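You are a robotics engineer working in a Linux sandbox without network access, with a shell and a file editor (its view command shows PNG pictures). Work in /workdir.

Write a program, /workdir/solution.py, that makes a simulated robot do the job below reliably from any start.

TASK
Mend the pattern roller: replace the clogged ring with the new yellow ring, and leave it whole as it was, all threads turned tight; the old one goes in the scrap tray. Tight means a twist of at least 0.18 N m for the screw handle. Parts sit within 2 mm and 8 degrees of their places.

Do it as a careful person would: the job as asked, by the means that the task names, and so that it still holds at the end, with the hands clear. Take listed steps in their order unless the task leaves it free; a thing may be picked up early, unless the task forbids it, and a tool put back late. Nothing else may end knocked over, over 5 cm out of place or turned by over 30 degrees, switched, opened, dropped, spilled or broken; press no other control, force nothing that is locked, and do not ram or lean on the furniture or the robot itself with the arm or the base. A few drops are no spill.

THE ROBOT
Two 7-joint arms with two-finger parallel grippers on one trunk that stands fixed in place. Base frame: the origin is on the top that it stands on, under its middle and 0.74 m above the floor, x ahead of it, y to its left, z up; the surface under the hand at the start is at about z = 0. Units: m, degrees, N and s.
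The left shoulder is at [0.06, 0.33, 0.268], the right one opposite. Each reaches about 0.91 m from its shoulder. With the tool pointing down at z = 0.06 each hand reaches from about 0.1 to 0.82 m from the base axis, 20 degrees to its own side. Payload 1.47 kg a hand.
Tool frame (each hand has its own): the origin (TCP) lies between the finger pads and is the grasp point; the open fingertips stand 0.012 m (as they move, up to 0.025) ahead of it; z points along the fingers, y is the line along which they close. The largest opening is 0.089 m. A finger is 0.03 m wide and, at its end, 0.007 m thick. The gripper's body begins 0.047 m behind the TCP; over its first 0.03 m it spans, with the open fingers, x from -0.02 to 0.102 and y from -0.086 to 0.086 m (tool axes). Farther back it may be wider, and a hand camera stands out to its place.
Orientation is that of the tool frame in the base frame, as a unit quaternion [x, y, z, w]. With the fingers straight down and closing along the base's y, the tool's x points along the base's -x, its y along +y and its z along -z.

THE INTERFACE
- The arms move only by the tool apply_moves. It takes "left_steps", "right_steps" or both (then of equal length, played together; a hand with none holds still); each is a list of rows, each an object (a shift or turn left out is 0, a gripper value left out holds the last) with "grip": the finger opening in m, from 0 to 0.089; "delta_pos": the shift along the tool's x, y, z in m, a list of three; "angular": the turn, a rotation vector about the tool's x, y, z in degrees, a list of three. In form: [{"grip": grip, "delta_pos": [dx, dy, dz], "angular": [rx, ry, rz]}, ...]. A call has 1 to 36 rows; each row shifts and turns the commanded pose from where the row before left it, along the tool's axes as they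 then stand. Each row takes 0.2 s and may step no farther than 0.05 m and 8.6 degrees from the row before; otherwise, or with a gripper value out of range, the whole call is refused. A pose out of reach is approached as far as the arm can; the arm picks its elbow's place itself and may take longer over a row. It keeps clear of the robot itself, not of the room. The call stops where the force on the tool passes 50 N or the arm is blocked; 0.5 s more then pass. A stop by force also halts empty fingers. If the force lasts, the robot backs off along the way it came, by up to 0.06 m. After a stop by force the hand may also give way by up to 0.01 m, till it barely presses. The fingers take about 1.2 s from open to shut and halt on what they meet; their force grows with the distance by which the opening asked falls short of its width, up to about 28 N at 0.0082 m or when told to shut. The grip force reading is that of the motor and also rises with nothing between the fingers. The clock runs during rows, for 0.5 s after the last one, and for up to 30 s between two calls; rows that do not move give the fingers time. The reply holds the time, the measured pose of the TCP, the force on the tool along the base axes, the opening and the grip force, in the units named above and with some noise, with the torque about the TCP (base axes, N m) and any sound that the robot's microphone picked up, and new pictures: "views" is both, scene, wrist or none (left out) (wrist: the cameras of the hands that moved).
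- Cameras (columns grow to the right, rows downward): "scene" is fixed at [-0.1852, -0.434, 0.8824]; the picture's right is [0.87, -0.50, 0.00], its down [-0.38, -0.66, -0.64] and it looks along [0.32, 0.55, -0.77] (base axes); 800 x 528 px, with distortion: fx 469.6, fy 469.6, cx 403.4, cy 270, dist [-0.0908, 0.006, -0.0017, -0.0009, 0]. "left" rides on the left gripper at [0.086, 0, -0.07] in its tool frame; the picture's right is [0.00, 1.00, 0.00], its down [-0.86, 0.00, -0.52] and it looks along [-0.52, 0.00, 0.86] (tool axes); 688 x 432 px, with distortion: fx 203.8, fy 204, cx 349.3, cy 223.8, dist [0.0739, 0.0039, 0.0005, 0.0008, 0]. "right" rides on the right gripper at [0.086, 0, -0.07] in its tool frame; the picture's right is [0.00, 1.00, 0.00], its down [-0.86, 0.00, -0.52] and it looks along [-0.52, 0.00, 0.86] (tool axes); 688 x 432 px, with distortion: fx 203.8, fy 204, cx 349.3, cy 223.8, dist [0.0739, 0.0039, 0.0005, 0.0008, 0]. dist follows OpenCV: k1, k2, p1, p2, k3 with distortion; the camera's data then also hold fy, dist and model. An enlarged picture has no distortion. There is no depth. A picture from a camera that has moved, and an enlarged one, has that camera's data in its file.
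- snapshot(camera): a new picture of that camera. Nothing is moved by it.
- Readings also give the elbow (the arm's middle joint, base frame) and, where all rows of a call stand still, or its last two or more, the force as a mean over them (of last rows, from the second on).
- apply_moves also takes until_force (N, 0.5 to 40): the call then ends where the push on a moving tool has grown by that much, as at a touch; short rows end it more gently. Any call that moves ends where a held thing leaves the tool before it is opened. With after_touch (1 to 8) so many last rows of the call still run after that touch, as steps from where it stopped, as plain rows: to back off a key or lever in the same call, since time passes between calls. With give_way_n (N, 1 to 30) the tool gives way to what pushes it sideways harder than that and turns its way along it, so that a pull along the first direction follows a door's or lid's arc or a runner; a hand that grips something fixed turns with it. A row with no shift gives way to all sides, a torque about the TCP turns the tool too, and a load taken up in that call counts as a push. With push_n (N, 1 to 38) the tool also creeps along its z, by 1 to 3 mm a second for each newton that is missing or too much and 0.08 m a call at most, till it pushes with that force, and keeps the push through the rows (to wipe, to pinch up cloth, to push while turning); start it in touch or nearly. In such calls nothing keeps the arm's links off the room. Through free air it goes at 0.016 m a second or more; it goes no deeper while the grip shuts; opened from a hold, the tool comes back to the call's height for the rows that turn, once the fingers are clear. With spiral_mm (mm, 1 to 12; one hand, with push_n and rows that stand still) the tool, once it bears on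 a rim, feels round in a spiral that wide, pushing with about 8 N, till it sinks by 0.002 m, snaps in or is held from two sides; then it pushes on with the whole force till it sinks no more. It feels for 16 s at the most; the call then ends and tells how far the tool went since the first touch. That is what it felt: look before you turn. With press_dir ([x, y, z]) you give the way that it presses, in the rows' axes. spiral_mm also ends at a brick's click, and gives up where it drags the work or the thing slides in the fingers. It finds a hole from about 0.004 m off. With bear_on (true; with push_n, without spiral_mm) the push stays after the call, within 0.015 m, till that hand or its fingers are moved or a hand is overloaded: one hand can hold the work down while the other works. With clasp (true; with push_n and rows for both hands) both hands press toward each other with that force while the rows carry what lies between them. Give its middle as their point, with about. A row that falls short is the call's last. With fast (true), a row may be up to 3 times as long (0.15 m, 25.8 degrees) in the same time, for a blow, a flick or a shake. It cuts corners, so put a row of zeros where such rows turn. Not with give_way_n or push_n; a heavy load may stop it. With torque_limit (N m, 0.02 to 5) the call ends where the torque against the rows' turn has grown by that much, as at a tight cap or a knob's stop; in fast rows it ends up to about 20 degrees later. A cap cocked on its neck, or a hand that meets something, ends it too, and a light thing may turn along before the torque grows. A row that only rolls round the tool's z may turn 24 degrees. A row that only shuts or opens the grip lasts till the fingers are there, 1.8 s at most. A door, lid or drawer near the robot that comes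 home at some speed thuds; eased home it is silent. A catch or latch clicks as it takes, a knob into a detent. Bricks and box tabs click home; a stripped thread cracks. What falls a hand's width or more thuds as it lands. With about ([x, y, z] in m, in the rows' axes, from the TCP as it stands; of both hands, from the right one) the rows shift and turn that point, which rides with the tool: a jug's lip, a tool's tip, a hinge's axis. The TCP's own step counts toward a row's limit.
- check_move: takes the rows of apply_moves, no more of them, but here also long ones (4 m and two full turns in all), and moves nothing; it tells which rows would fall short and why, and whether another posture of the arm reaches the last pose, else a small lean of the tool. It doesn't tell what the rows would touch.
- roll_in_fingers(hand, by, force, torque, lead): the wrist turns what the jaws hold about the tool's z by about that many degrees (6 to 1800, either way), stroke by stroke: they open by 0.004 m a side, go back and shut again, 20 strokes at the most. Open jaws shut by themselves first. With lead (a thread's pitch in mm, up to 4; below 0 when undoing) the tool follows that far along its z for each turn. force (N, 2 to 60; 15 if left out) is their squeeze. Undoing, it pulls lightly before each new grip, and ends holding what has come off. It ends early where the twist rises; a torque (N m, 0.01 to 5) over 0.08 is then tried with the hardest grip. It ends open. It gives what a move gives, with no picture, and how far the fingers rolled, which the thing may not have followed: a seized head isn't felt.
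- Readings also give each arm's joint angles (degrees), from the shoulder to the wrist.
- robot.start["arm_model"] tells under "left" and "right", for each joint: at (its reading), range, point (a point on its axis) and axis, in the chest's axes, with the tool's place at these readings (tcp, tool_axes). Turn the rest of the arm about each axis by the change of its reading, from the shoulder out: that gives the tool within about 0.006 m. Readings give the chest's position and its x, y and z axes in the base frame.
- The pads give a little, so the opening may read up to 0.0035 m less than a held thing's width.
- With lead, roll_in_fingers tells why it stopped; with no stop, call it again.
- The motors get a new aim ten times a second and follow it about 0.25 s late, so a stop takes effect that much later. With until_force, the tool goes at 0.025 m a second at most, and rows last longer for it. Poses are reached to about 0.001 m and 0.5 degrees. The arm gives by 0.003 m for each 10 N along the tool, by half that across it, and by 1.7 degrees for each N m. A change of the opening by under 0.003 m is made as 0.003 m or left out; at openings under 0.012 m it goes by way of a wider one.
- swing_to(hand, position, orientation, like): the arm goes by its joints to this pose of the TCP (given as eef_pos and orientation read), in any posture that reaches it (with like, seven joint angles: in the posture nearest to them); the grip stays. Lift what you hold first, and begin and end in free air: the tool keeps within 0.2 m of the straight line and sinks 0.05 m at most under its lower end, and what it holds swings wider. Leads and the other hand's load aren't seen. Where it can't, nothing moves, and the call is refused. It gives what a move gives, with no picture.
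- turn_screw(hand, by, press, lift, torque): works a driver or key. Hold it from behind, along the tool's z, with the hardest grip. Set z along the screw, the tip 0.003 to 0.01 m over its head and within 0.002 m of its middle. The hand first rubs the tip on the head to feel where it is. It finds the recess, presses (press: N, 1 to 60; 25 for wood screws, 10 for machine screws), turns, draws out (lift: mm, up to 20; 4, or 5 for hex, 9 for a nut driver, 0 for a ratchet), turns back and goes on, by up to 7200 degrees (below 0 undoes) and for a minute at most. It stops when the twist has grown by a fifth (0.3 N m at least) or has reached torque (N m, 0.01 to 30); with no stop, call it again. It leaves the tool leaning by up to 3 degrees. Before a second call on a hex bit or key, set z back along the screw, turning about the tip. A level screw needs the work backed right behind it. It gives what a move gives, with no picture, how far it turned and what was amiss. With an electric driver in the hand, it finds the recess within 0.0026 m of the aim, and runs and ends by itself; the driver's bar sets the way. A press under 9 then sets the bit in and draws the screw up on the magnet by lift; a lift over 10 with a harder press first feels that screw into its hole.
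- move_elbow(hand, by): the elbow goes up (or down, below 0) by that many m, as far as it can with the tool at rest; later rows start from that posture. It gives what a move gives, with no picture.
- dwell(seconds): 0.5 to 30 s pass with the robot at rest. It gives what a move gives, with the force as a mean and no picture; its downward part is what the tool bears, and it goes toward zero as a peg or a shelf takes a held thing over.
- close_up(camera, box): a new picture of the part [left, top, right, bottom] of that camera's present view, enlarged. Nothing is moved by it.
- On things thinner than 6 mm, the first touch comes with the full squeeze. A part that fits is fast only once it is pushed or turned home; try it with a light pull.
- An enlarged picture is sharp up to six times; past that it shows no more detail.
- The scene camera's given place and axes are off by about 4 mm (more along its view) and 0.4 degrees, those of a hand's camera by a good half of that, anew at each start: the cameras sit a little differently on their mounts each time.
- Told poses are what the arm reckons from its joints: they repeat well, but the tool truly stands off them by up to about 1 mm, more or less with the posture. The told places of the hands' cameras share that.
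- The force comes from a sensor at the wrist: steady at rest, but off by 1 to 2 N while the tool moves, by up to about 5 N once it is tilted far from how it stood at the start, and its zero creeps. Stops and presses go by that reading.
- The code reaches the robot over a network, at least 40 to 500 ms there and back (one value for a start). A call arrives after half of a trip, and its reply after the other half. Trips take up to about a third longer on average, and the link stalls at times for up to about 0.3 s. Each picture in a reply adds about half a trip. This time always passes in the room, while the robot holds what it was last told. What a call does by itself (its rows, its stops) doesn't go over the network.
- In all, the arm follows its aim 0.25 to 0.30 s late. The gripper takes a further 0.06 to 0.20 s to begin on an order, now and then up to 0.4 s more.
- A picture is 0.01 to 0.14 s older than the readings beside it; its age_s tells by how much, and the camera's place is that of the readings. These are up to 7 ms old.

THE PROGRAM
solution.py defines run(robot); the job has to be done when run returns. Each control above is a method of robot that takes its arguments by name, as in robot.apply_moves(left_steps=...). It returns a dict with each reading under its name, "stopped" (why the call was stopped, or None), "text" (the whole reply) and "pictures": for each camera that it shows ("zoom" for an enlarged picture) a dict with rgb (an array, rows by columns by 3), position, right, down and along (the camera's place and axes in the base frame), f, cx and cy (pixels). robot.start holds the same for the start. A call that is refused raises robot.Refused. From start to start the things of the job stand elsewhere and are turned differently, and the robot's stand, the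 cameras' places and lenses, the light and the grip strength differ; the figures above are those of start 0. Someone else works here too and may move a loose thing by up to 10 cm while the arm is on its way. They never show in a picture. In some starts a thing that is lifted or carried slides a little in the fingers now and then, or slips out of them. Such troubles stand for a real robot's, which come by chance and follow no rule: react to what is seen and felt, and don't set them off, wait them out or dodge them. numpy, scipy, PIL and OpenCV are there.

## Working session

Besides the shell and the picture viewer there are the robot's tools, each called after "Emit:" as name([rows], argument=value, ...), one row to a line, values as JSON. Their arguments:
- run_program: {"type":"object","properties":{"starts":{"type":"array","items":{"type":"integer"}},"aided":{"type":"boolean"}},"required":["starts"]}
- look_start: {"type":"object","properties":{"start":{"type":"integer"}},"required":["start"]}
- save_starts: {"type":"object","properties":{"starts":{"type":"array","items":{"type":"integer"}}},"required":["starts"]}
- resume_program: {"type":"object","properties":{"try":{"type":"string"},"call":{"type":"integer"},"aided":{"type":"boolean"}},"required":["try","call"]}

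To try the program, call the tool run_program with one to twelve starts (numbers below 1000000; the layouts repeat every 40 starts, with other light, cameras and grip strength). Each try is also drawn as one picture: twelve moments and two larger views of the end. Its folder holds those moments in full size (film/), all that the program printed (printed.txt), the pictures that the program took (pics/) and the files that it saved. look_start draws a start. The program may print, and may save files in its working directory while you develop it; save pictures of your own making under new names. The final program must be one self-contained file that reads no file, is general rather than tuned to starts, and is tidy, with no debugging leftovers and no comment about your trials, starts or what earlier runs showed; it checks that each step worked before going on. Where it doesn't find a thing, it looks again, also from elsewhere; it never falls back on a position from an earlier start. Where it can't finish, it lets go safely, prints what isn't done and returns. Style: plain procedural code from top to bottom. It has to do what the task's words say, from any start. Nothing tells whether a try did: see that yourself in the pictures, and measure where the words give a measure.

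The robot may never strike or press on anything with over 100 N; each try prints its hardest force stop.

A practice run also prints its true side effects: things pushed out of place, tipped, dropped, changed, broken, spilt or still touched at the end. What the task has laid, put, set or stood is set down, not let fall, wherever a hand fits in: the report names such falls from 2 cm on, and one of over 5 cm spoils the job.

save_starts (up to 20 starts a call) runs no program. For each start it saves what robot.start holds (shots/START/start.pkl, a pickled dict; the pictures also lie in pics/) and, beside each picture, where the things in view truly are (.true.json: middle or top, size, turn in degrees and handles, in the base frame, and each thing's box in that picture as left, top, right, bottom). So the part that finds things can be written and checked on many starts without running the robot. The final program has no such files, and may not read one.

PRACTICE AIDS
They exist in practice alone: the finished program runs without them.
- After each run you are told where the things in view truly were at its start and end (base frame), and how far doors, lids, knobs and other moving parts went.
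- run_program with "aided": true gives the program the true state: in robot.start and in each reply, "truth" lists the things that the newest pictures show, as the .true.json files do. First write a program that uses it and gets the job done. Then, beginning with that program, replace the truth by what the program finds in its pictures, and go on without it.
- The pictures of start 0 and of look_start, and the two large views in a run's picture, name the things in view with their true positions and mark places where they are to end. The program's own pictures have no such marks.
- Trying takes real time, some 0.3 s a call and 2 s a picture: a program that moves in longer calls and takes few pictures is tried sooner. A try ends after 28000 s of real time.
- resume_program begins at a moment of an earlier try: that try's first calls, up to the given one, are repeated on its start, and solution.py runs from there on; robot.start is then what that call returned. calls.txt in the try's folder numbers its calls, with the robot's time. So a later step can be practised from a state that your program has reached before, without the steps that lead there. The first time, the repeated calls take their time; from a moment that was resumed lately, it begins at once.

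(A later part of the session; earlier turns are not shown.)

View /workdir/v/a.png

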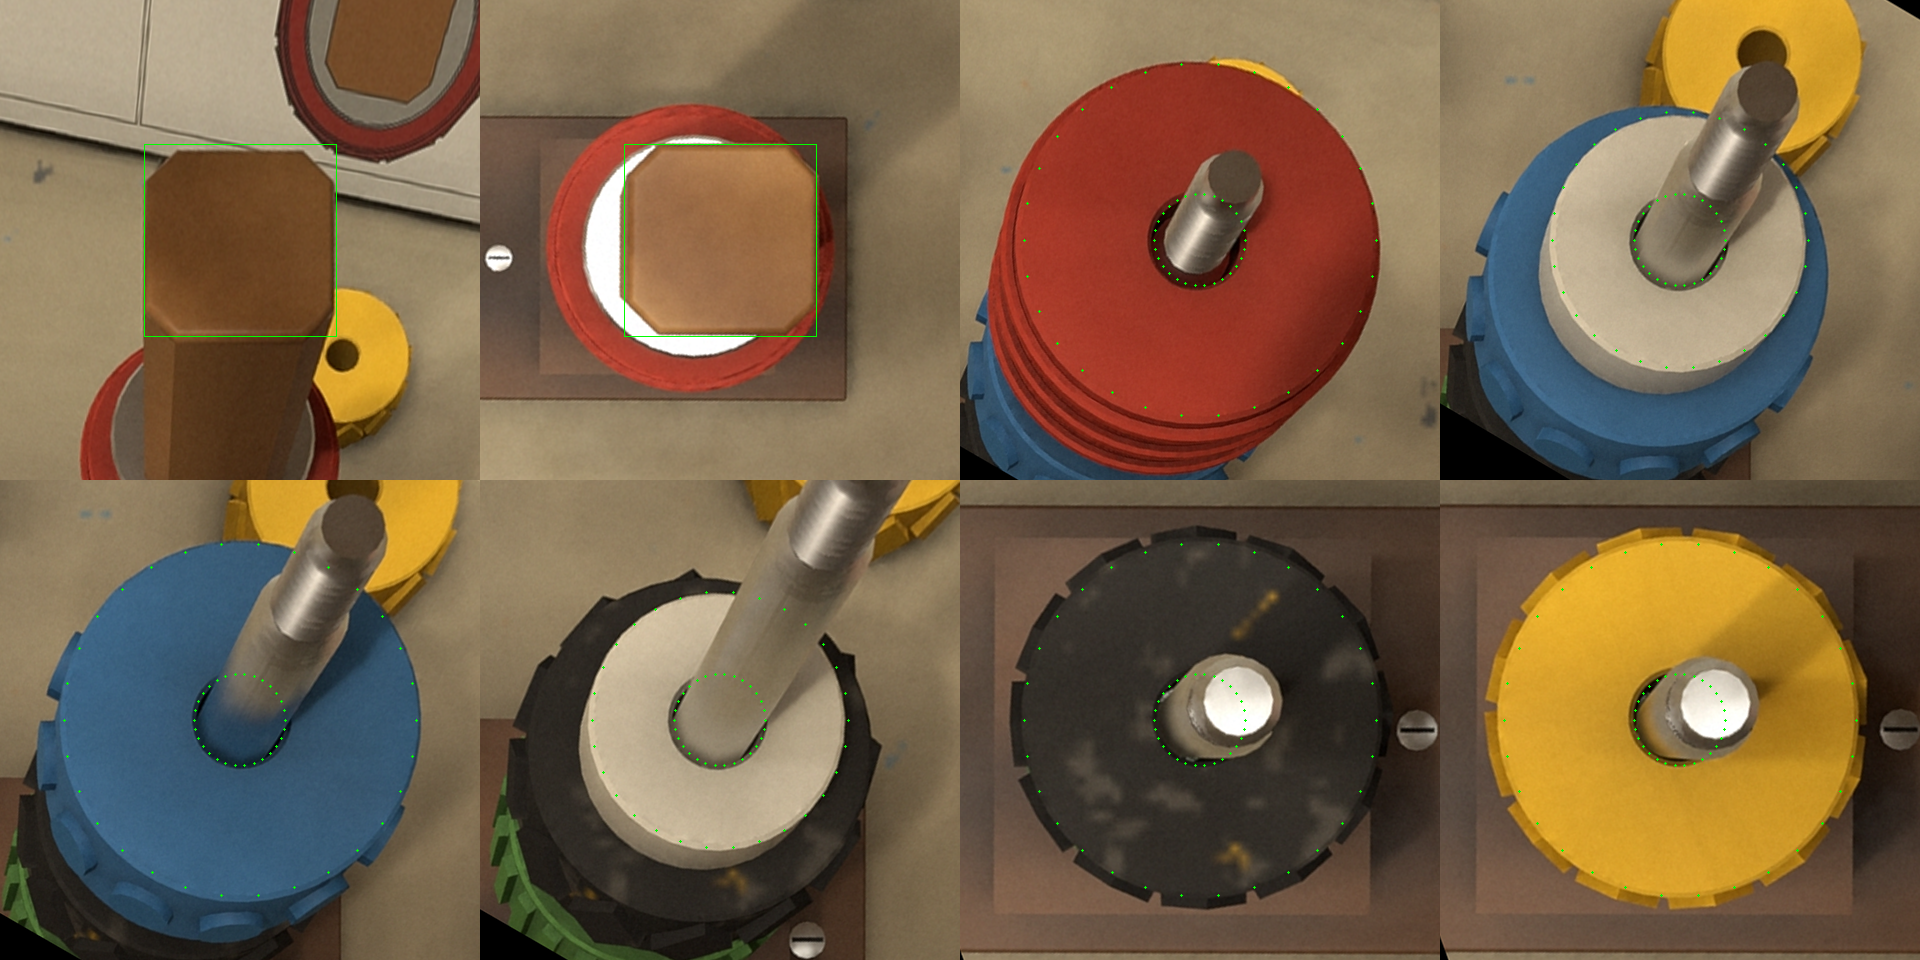

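```bash
cd /workdir && ls -la . src && cat src/a_head.py src/b_fit.py
```

```text
.:
total 116
drwxr-xr-x  8 agent agent  4096 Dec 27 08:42 .
drwxr-xr-x 22 root  root   4096 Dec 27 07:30 ..
-rw-r--r--  1 agent agent  1021 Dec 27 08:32 dev.py
-rw-r--r--  1 agent agent  4346 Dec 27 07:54 lib0.py
-rw-r--r--  1 agent agent   613 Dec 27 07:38 mont.py
drwxr-xr-x  2 agent agent  4096 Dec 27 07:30 pics
drwxr-xr-x 13 agent agent  4096 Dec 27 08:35 runs
drwxr-xr-x 42 agent agent  4096 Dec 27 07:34 shots
-rw-r--r--  1 agent agent 36687 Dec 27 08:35 solution.py
drwxr-xr-x  2 agent agent  4096 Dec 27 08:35 src
drwxr-xr-x  3 agent agent  4096 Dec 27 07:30 start0
-rw-r--r--  1 agent agent   941 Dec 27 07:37 t1.py
-rw-r--r--  1 agent agent   765 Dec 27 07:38 t2.py
-rw-r--r--  1 agent agent  1002 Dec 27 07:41 t3.py
-rw-r--r--  1 agent agent   769 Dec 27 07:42 t4.py
-rw-r--r--  1 agent agent  1064 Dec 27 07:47 t5.py
-rw-r--r--  1 agent agent  2018 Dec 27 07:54 t6.py
-rw-r--r--  1 agent agent   962 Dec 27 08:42 t_dim.py
-rw-r--r--  1 agent agent  1738 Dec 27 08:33 t_fit.py
drwxr-xr-x  2 agent agent  4096 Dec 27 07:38 v

src:
total 52
drwxr-xr-x 2 agent agent  4096 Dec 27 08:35 .
drwxr-xr-x 8 agent agent  4096 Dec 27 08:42 ..
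-rw-r--r-- 1 agent agent  1913 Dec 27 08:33 a_head.py
-rw-r--r-- 1 agent agent  6103 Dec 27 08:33 b_fit.py
-rw-r--r-- 1 agent agent 11346 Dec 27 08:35 d_motion.py
-rw-r--r-- 1 agent agent 16317 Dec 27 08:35 e_job.py
-rw-r--r-- 1 agent agent  1008 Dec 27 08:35 stub_survey.py
"""Mend the pattern roller: strip the spindle down to the clogged ring, scrap that ring,
thread on the yellow one, rebuild the stack and screw the handle tight.

A pose is [x, y, z, yaw, tilt]: yaw is the bearing of the camera's side of the hand, and
tilt raises that side from the fingers-down attitude. A part's place is the middle of its foot.
"""
import itertools

import cv2
import numpy as np
from scipy import ndimage
from scipy.spatial.transform import Rotation

UP = np.array([0.0, 0.0, 1.0])

# The parts: form, outer radius, height, width in the jaws, height of the foot on the spindle.
PARTS = {
    'handle': dict(form='handle', radius=0.018, height=0.054, width=0.024, seat=0.161),
    'red ring': dict(form='ring', radius=0.024, height=0.018, width=0.048, seat=0.143),
    'upper spacer': dict(form='spacer', radius=0.016, height=0.009, width=0.032, seat=0.134),
    'blue ring': dict(form='ring', radius=0.024, height=0.018, width=0.048, seat=0.116),
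    'lower spacer': dict(form='spacer', radius=0.016, height=0.009, width=0.032, seat=0.107),
    'clogged ring': dict(form='ring', radius=0.024, height=0.018, width=0.048, seat=0.089),
    'yellow ring': dict(form='ring', radius=0.024, height=0.018, width=0.048, seat=0.089),
}
SPINDLE_TOP = 0.174
PITCH = 0.00125
DEEP_TILT = 40.0        # keeps the palm off the spindle's tip at the lowest ring


class Trouble(Exception):
    """A step that could not be made to work."""


def turned(axis, degrees):
    return Rotation.from_rotvec(np.asarray(axis, float) * np.radians(degrees)).as_matrix()


def bearing(degrees):
    return np.array([np.cos(np.radians(degrees)), np.sin(np.radians(degrees)), 0.0])


def attitude(yaw, tilt):
    """The tool's axes as columns."""
    c, s = np.cos(np.radians(tilt)), np.sin(np.radians(tilt))
    x, z = c * bearing(yaw) + s * UP, s * bearing(yaw) - c * UP
    return np.column_stack([x, np.cross(z, x), z])


# ---------------------------------------------------------------- fitting shapes to pictures

def project(view, points):
    """Pixels of points of the base frame, with the lens's distortion."""
    d = np.asarray(points, float) - view['position']
    depth = np.maximum(d @ view['along'], 1e-3)
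    x, y = np.clip(d @ view['right'] / depth, -4, 4), np.clip(d @ view['down'] / depth, -4, 4)
    k1, k2, p1, p2 = view.get('dist', np.zeros(5))[:4]
    r2 = x * x + y * y
    gain = 1 + k1 * r2 + k2 * r2 * r2
    u = x * gain + 2 * p1 * x * y + p2 * (r2 + 2 * x * x)
    v = y * gain + 2 * p2 * x * y + p1 * (r2 + 2 * y * y)
    return np.stack([view['cx'] + view['f'] * u, view['cy'] + view.get('fy', view['f']) * v], -1)


def sample(image, pixels):
    """The image's values at pixels (an array ending in an axis of two); zero outside."""
    flat = pixels.reshape(-1, 2).astype(np.float32)
    padded = np.pad(flat, ((0, -len(flat) % 1024), (0, 0))).reshape(-1, 1024, 2)
    values = cv2.remap(image, padded, None, cv2.INTER_LINEAR)
    return values.reshape(-1, *image.shape[2:])[:len(flat)].reshape(pixels.shape[:-1] + image.shape[2:])


def thin_edges(view):
    """One-pixel edges as doubled-angle vectors, of nearly one length for faint and strong ones."""
    if 'edges' not in view:
        image = cv2.GaussianBlur(np.log(view['rgb'].astype(np.float32) + 12), (0, 0), 1.3)
        gx, gy = (cv2.Sobel(image, cv2.CV_32F, *d, scale=1 / 8) for d in ((1, 0), (0, 1)))
        a, b = (gx * gx - gy * gy).sum(-1), 2 * (gx * gy).sum(-1)
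        size, angle = np.hypot(a, b) ** 0.5, np.arctan2(b, a) / 2
        grid = np.dstack(np.meshgrid(np.arange(size.shape[1]), np.arange(size.shape[0])))
        step = np.dstack([np.cos(angle), np.sin(angle)])
        ridge = (size >= sample(size, grid + step)) & (size > sample(size, grid - step))
        floor = max(3 * np.median(size), 0.012)
        weight = ridge * size ** 2 / (size ** 2 + floor ** 2)
        view['edges'] = np.dstack([weight * np.cos(2 * angle), weight * np.sin(2 * angle)]).astype(np.float32)
    return view['edges']


def circle(radius, z, count):
    a = np.arange(count) * 2 * np.pi / count
    return np.column_stack([radius * np.cos(a), radius * np.sin(a), np.full(count, z), -np.sin(a), np.cos(a), 0 * a])


def segment(start, end, count):
    start, end = np.array(start, float), np.array(end, float)
    along = (end - start) / np.linalg.norm(end - start)
    return np.column_stack([start + np.outer((np.arange(count) + 0.5) / count, end - start), np.tile(along, (count, 1))])


def outline(form):
    """Points (from the foot's middle) and directions of a form's sharp edges."""
    if form == 'ring':
        return np.vstack([circle(0.0219, 0.018, 72), circle(0.0057, 0.018, 36)])
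    if form == 'spacer':
        return np.vstack([circle(0.0158, 0.009, 64), circle(0.0057, 0.009, 32)])
    edges = [circle(0.0178, 0.004, 72)]
    if form == 'roller':
        edges.append(circle(0.0219, 0.0, 72))
    for quarter in range(4):
        a, b, c = (turned(UP, 90 * quarter) @ p for p in ([0.012, -0.008, 0], [0.012, 0.008, 0], [0.008, 0.012, 0]))
        for z in (0.004, 0.0538):
            edges += [segment(a + z * UP, b + z * UP, 10), segment(b + z * UP, c + z * UP, 3)]
        edges += [segment(p + 0.004 * UP, p + 0.054 * UP, 12) for p in (a, b)]
    return np.vstack(edges)


def in_sight(form, points, eye):
    """Which points of a form its own body does not hide from the eye (both in the form's frame)."""
    if form in ('ring', 'spacer'):
        return np.ones(len(points), bool)
    rays = (eye - points) / np.linalg.norm(eye - points, axis=1, keepdims=True)
    x, y, z = np.moveaxis(points[:, None] + rays[:, None] * np.arange(0.001, 0.07, 0.001)[:, None], -1, 0)
    shaft = (np.maximum(abs(x), abs(y)) < 0.0118) & (abs(x) + abs(y) < 0.0197) & (z > 0) & (z < 0.0536)
    collar = (np.hypot(x, y) < 0.0176) & (z > 0) & (z < 0.0038)
    return ~(shaft | collar).any(1)


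def agreement(view, field, form, feet, axes):
    """For each foot, the share of the form's visible edges that the picture shows."""
    edges = outline(form)
    edges = edges[in_sight(form, edges[:, :3], (view['position'] - feet.mean(0)) @ axes)]
    points = feet[:, None] + edges[:, :3] @ axes.T
    pixels = project(view, points)
    du, dv = np.moveaxis(project(view, points + 0.0005 * edges[:, 3:] @ axes.T) - pixels, -1, 0)
    found = sample(field, pixels)
    match = (found[..., 0] * (dv * dv - du * du) - found[..., 1] * 2 * du * dv) / (du * du + dv * dv + 1e-9)
    return np.clip(match, -0.2, 1).mean(1)


def fit(view, form, foot, axes, shifts, pivot=UP, swing=0.0):
    """The best pose of a form near the given one: shifted by up to each vector of shifts, and
    turned about pivot through its middle by up to swing degrees. Gives (score, foot, axes)."""
    shifts = np.array(shifts, float)
    reach = np.linalg.norm(shifts, axis=1)
    middle = UP * outline(form)[:, 2].max() / 2
    scale = view['f'] / ((foot - view['position']) @ view['along'])
    leads = [(0.0, np.asarray(foot, float), axes)]
    for blur, keep in ((0.001, 4), (0.0005, 2), (0.00025, 1), (0.0001, 1)):
        sigma = max(blur * scale, 1.0)
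        field = cv2.GaussianBlur(thin_edges(view), (0, 0), sigma) * sigma * 2.5
        step, turn = 1.3 * blur, 3000 * blur
        grid = np.array(list(itertools.product(*(np.arange(-np.ceil(r / step), r / step + 1) for r in reach))))
        grid = grid * step @ (shifts / np.linalg.norm(shifts, axis=1, keepdims=True))
        trials = []
        for _, foot, axes in leads:
            for angle in np.arange(-np.ceil(swing / turn), swing / turn + 0.999) * turn:
                new = turned(pivot, angle) @ axes
                feet = foot + (axes - new) @ middle + grid
                scores = agreement(view, field, form, feet, new)
                trials += [(scores[i], feet[i], new) for i in np.argsort(-scores)[:keep]]
        leads = sorted(trials, key=lambda trial: -trial[0])[:keep]
        reach, swing = np.minimum(reach, 1.2 * step), min(swing, 1.2 * turn)
    return leads[0]
```

```bash
cd /workdir && cat src/d_motion.py src/stub_survey.py
```

```text
# ---------------------------------------------------------------- moving a hand

def call(job, control, **arguments):
    """Uses one of the robot's controls and keeps its readings."""
    reply = getattr(job['robot'], control)(**arguments)
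    job['read'].update(reply)
    return reply


def reading(job, name):
    return np.array(job['read'][job['hand'] + '_' + name])


def tool(job):
    """The measured TCP and the tool's axes."""
    return reading(job, 'eef_pos'), Rotation.from_quat(reading(job, 'orientation')).as_matrix()


def here(job):
    return job['pose'][job['hand']].copy()


def raised(pose, by):
    return pose + [0, 0, by, 0, 0]


def resync(job):
    """Takes the measured pose as the one that the next rows start from."""
    position, axes = job['aim'][job['hand']] = tool(job)
    yaw = here(job)[3]
    yaw += (np.degrees(np.arctan2(axes[1, 1], axes[0, 1])) + 90 - yaw + 180) % 360 - 180
    job['pose'][job['hand']] = np.array([*position, yaw, np.degrees(np.arctan2(axes[2, 0], -axes[2, 2]))])


def between(start, way, step, turn):
    """The way's poses, filled in so that none is over step or turn from the last."""
    poses = []
    for goal in way:
        change = goal - start
        count = int(max(1, np.ceil(np.linalg.norm(change[:3]) / step), np.ceil(np.linalg.norm(change[3:]) / turn)))
        poses += [start + change * (i + 1) / count for i in range(count)]
        start = goal
    return poses


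def rows_through(job, poses):
    position, axes = job['aim'][job['hand']]
    rows = []
    for pose in poses:
        new = attitude(*pose[3:])
        rows.append({'delta_pos': (axes.T @ (pose[:3] - position)).tolist(),
                     'angular': Rotation.from_matrix(axes.T @ new).as_rotvec(degrees=True).tolist()})
        position, axes = pose[:3], new
    return rows


def move(job, way, step=0.035, turn=7.5, rest=0, **options):
    """Goes through the way's poses, then rests so many rows. Gives why it stopped early, or None."""
    poses = between(here(job), way, step, turn) + [way[-1]] * rest
    for first in range(0, len(poses), 36):
        batch = poses[first:first + 36]
        reply = call(job, 'apply_moves', **{job['hand'] + '_steps': rows_through(job, batch)}, **options)
        if reply['stopped'] or 'push_n' in options:
            resync(job)
            return reply['stopped']
        job['pose'][job['hand']] = np.array(batch[-1], float)
        job['aim'][job['hand']] = batch[-1][:3].copy(), attitude(*batch[-1][3:])
    return None


def miss(job, pose):
    """How far the tool stands from a pose: metres and degrees."""
    position, axes = tool(job)
    return np.linalg.norm(position - pose[:3]), np.degrees(Rotation.from_matrix(axes.T @ attitude(*pose[3:])).magnitude())


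def settle(job, pose):
    """Brings the tool, in free air and already near, exactly to a pose."""
    move(job, [pose], step=0.015, rest=2)
    for _ in range(3):
        distance, angle = miss(job, pose)
        if distance < 0.0004 and angle < 0.35:
            return
        resync(job)
        move(job, [pose], step=0.015, turn=4, rest=2)


def set_jaws(job, opening):
    """Gives the width at which the fingers come to rest."""
    call(job, 'apply_moves', **{job['hand'] + '_steps': [{'grip': opening}, {}, {}]})
    return float(reading(job, 'width'))


def rest_load(job):
    """The force and torque on the tool at rest."""
    move(job, [here(job)], rest=2)
    return reading(job, 'mean force'), reading(job, 'ft_torque')


def fingertip(opening):
    """How far the fingertips stand ahead of the TCP: they swing on 55 mm links."""
    return np.sqrt(0.055 ** 2 - (opening / 2 - 0.0089) ** 2) - 0.0299


def grasp_pose(name, foot, yaw, tilt):
    """The pose at which the fingers hold an upright part."""
    part = PARTS[name]
    above_foot = {'handle': 0.017, 'ring': 0.003, 'spacer': 0.0018}[part['form']]
    c, s = np.cos(np.radians(tilt)), np.sin(np.radians(tilt))
    ahead = fingertip(part['width'])
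    back = ahead * s - 0.015 * c + 0.003 if tilt else 0.0
    return np.array([*(foot - back * bearing(yaw) + (above_foot + ahead * c + 0.015 * s) * UP), yaw, tilt])


# ---------------------------------------------------------------- keeping clear of the room

def hand_balls(opening):
    """The hand and wrist as balls (x, y, z, radius) in the tool frame."""
    half, ahead = opening / 2, fingertip(opening)
    balls = [(0.086, 0, -0.074, 0.026), (0.06, 0, -0.115, 0.018), (0, 0, -0.12, 0.048), (0, 0, -0.17, 0.048),
             (0, 0, -0.25, 0.115)]
    for side in (-1, 1):
        balls += [(x, side * (half + 0.004), ahead - z, 0.004) for x in (-0.011, 0, 0.011) for z in (0.004, 0.012, 0.02)]
        balls += [(x, side * (half + 0.007), ahead - z, 0.008) for x in (-0.008, 0.008) for z in (0.028, 0.04)]
        balls += [(0, side * (half + 0.022), ahead - 0.06, 0.02), (0, side * (half / 2 + 0.032), -0.068, 0.024),
                  (0.008, side * 0.02, -0.08, 0.035)]
    return np.array(balls)


def box_gap(points, box):
    """Distance from a block (x, y, yaw, half length, half width, height) that stands on the table."""
    x, y, yaw, half_length, half_width, height = box
    local = (points - [x, y, 0]) @ turned(UP, yaw)
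    out = np.stack([abs(local[..., 0]) - half_length, abs(local[..., 1]) - half_width, local[..., 2] - height], -1)
    return np.linalg.norm(np.maximum(out, 0), axis=-1) + np.minimum(out.max(-1), 0)


def post_gap(points, foot, radius, height):
    """Distance from an upright cylinder."""
    out = np.stack([np.linalg.norm(points[..., :2] - foot[:2], axis=-1) - radius, points[..., 2] - height], -1)
    return np.linalg.norm(np.maximum(out, 0), axis=-1) + np.minimum(out.max(-1), 0)


def room_gap(job, points, ignore=()):
    """Each point's distance from the nearest thing that stands on the table."""
    gaps = [0.45 - points[..., 0], box_gap(points, (-0.02, 0, 0, 0.08, 0.035, 0.125)),
            post_gap(points, np.zeros(3), 0.048, 0.06)]
    gaps += [post_gap(points, np.array([0.06, y]), 0.065, 0.16) for y in (-0.33, 0.33)]
    if job.get('leaflet') is not None:
        x, y, yaw = job['leaflet']
        slope = (points - [x, y, 0]) @ (np.sin(LEAFLET_LEAN) * UP - np.cos(LEAFLET_LEAN) * bearing(yaw))
        middle = np.array([x, y, 0]) + 0.1 * bearing(yaw)
        gaps.append(np.maximum(slope, box_gap(points, (*middle[:2], yaw, 0.1, 0.215, 0.267))) - 0.008)
    if job.get('tray') is not None and 'tray' not in ignore:
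        gaps.append(box_gap(points, (*job['tray'], 0.062, 0.052, 0.023)))
    if job.get('axis') is not None and 'roller' not in ignore:
        top = max([SPINDLE_TOP] + [PARTS[name]['seat'] + PARTS[name]['height'] + 0.007 for name in job['stack']])
        gaps += [post_gap(points, job['axis'], 0.025, top), box_gap(points, (*job['axis'][:2], 0, 0.041, 0.056, 0.009)),
                 box_gap(points, (*job['axis'][:2], 0, 0.034, 0.034, 0.045))]
    for name, foot in job['loose'].items():
        if name not in ignore:
            gaps.append(post_gap(points, foot, PARTS[name]['radius'] + 0.001, PARTS[name]['height']))
    return np.min(gaps, axis=0)


def clearance(job, poses, opening, ignore=(), load=None):
    """The least gap between the room and the hand, with its load (name, foot in the tool frame)."""
    balls = hand_balls(opening)
    if load is not None:
        part = PARTS[load[0]]
        upward = attitude(*poses[-1][3:])[2]
        forward = np.cross([0, 1, 0], upward)
        rim = circle(part['radius'] - 0.003, 0.003, 10)[:, :3] @ np.array([forward, [0, 1, 0], upward]) + load[1]
        balls = np.vstack([balls, np.column_stack([rim, np.full(len(rim), 0.003)])])
    points = np.array([pose[:3] + balls[:, :3] @ attitude(*pose[3:]).T for pose in poses])
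    return (room_gap(job, points, ignore) - balls[:, 3]).min()


def in_reach(job, way):
    rows = rows_through(job, between(here(job), way, 0.12, 30))
    return 'every row is in reach' in job['robot'].check_move(**{job['hand'] + '_steps': rows})['text']


def route(job, goal, then=(), ignore=()):
    """A low and clear way to a pose, from which the arm can go on through then; None if there is none."""
    start, opening = here(job), float(reading(job, 'width'))
    tries = 0
    for height in sorted({max(start[2], goal[2], z) for z in (0.11, 0.17, 0.23, 0.28, 0.33)}):
        leave, arrive = raised(start, height - start[2]), raised(goal, height - goal[2])
        hub = np.array([0.21, -0.03 * job['side'], *(leave[2:] + arrive[2:]) / 2])
        for across in ([arrive], [hub, arrive]):
            if clearance(job, between(leave, [leave] + across, 0.012, 6), opening, ignore, job['held']) < 0.008:
                continue
            if in_reach(job, [leave, *across, goal, *then]):
                return [leave, *across, goal]
            tries += 1
            if tries == 3:
                return None
    return None


def follow(job, way):
    """Takes a planned way. Gives False where the hand lost its load on it."""
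    stopped = move(job, way)
    if job['held'] is not None and not still_held(job):
        return False
    if stopped or miss(job, way[-1])[0] > 0.004 or miss(job, way[-1])[1] > 2.5:
        resync(job)
        raise Trouble('the arm did not get through: ' + str(stopped))
    return True


def still_held(job):
    if float(reading(job, 'width')) > 0.6 * min(PARTS[job['held'][0]][size] for size in ('width', 'height')):
        return True
    print('The', job['held'][0], 'slipped out of the fingers.')
    job['held'] = None
    return False


def joint_pose(job, angles):
    """The TCP and the tool's axes at these joint angles."""
    arm = job['robot'].start['arm_model'][job['hand']]
    position, axes = np.array(arm['tcp']), np.array(arm['tool_axes']).T
    for axis, point, change in reversed(list(zip(arm['axis'], arm['point'], np.subtract(angles, arm['at'])))):
        position, axes = point + turned(axis, change) @ (position - point), turned(axis, change) @ axes
    return position + job['read']['chest position'], axes


def swing(job, angles):
    position, axes = joint_pose(job, angles)
    call(job, 'swing_to', hand=job['hand'], position=position.tolist(),
         orientation=Rotation.from_matrix(axes).as_quat().tolist(), like=angles)
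    resync(job)


def park(job):
    """Takes the arm out to its own side, with its shoulder's bulge turned away from the work."""
    start, side = here(job), job['side']
    way = [np.array([*xy, 0.42, yaw * side, 0]) for xy, yaw in (
        (start[:2], start[3] * side), ((0.36, min(start[1] * side, -0.25) * side), 150), ((0.2, -0.66 * side), 100))]
    move(job, way)
    swing(job, [-160, 0, 80, 90, 0, 90, -100])
    job['parked'].add(job['hand'])


def use_hand(job, hand):
    """Parks the other arm and brings this one over the table."""
    for job['hand'], job['side'] in sorted((('left', -1), ('right', 1)), key=lambda arm: arm[0] == hand):
        if job['hand'] != hand and job['hand'] not in job['parked']:
            park(job)
    side = job['side']
    if hand in job['parked']:
        swing(job, [-60, -20, -10, 105, 0, 95, -150])
        move(job, [np.array([0.36, -0.33 * side, 0.42, 150 * side, 0])])
        job['parked'].remove(hand)
    move(job, [raised(here(job), max(0, 0.34 - here(job)[2])), np.array([0.2, -0.05 * side, 0.34, 180 * side, 0])])

LEAFLET_LEAN = np.radians(27)
def bare_radius(job, spots):
    return np.ones(len(spots))
def TRUE(job, name):
    return [(t['centre'], t['yaw'], t['tilt']) for t in job['read'].get('truth', []) if t['name'] == name]
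def survey(job):
    T = {}
    for pose in ([0.17, -0.11, 0.33, 180, 0], [0.16, 0.0, 0.33, 180, 0], [0.17, 0.11, 0.33, 180, 0], [0.2, 0.0, 0.33, 90, 25]):
        pose = np.array(pose, float)
        print('survey', in_reach(job, [pose]), move(job, [pose], rest=1), miss(job, pose))
        T.update({t['name']: t for t in job['robot'].snapshot(camera=job['hand'])['truth']})
    job['axis'] = np.array([*T['screw handle']['centre'][:2], 0]) + [0.004, -0.003, 0]
    job['loose']['yellow ring'] = np.array([*T['yellow ring']['centre'][:2], 0])
    job['tray'] = (*T['scrap']['top'][:2], T['scrap']['yaw'])
    if 'pattern roller leaflet' in T:
        t = T['pattern roller leaflet']
        job['leaflet'] = (*(np.array(t['centre']) - 0.0965 * bearing(t['yaw'] + 90))[:2], t['yaw'] + 90)
```

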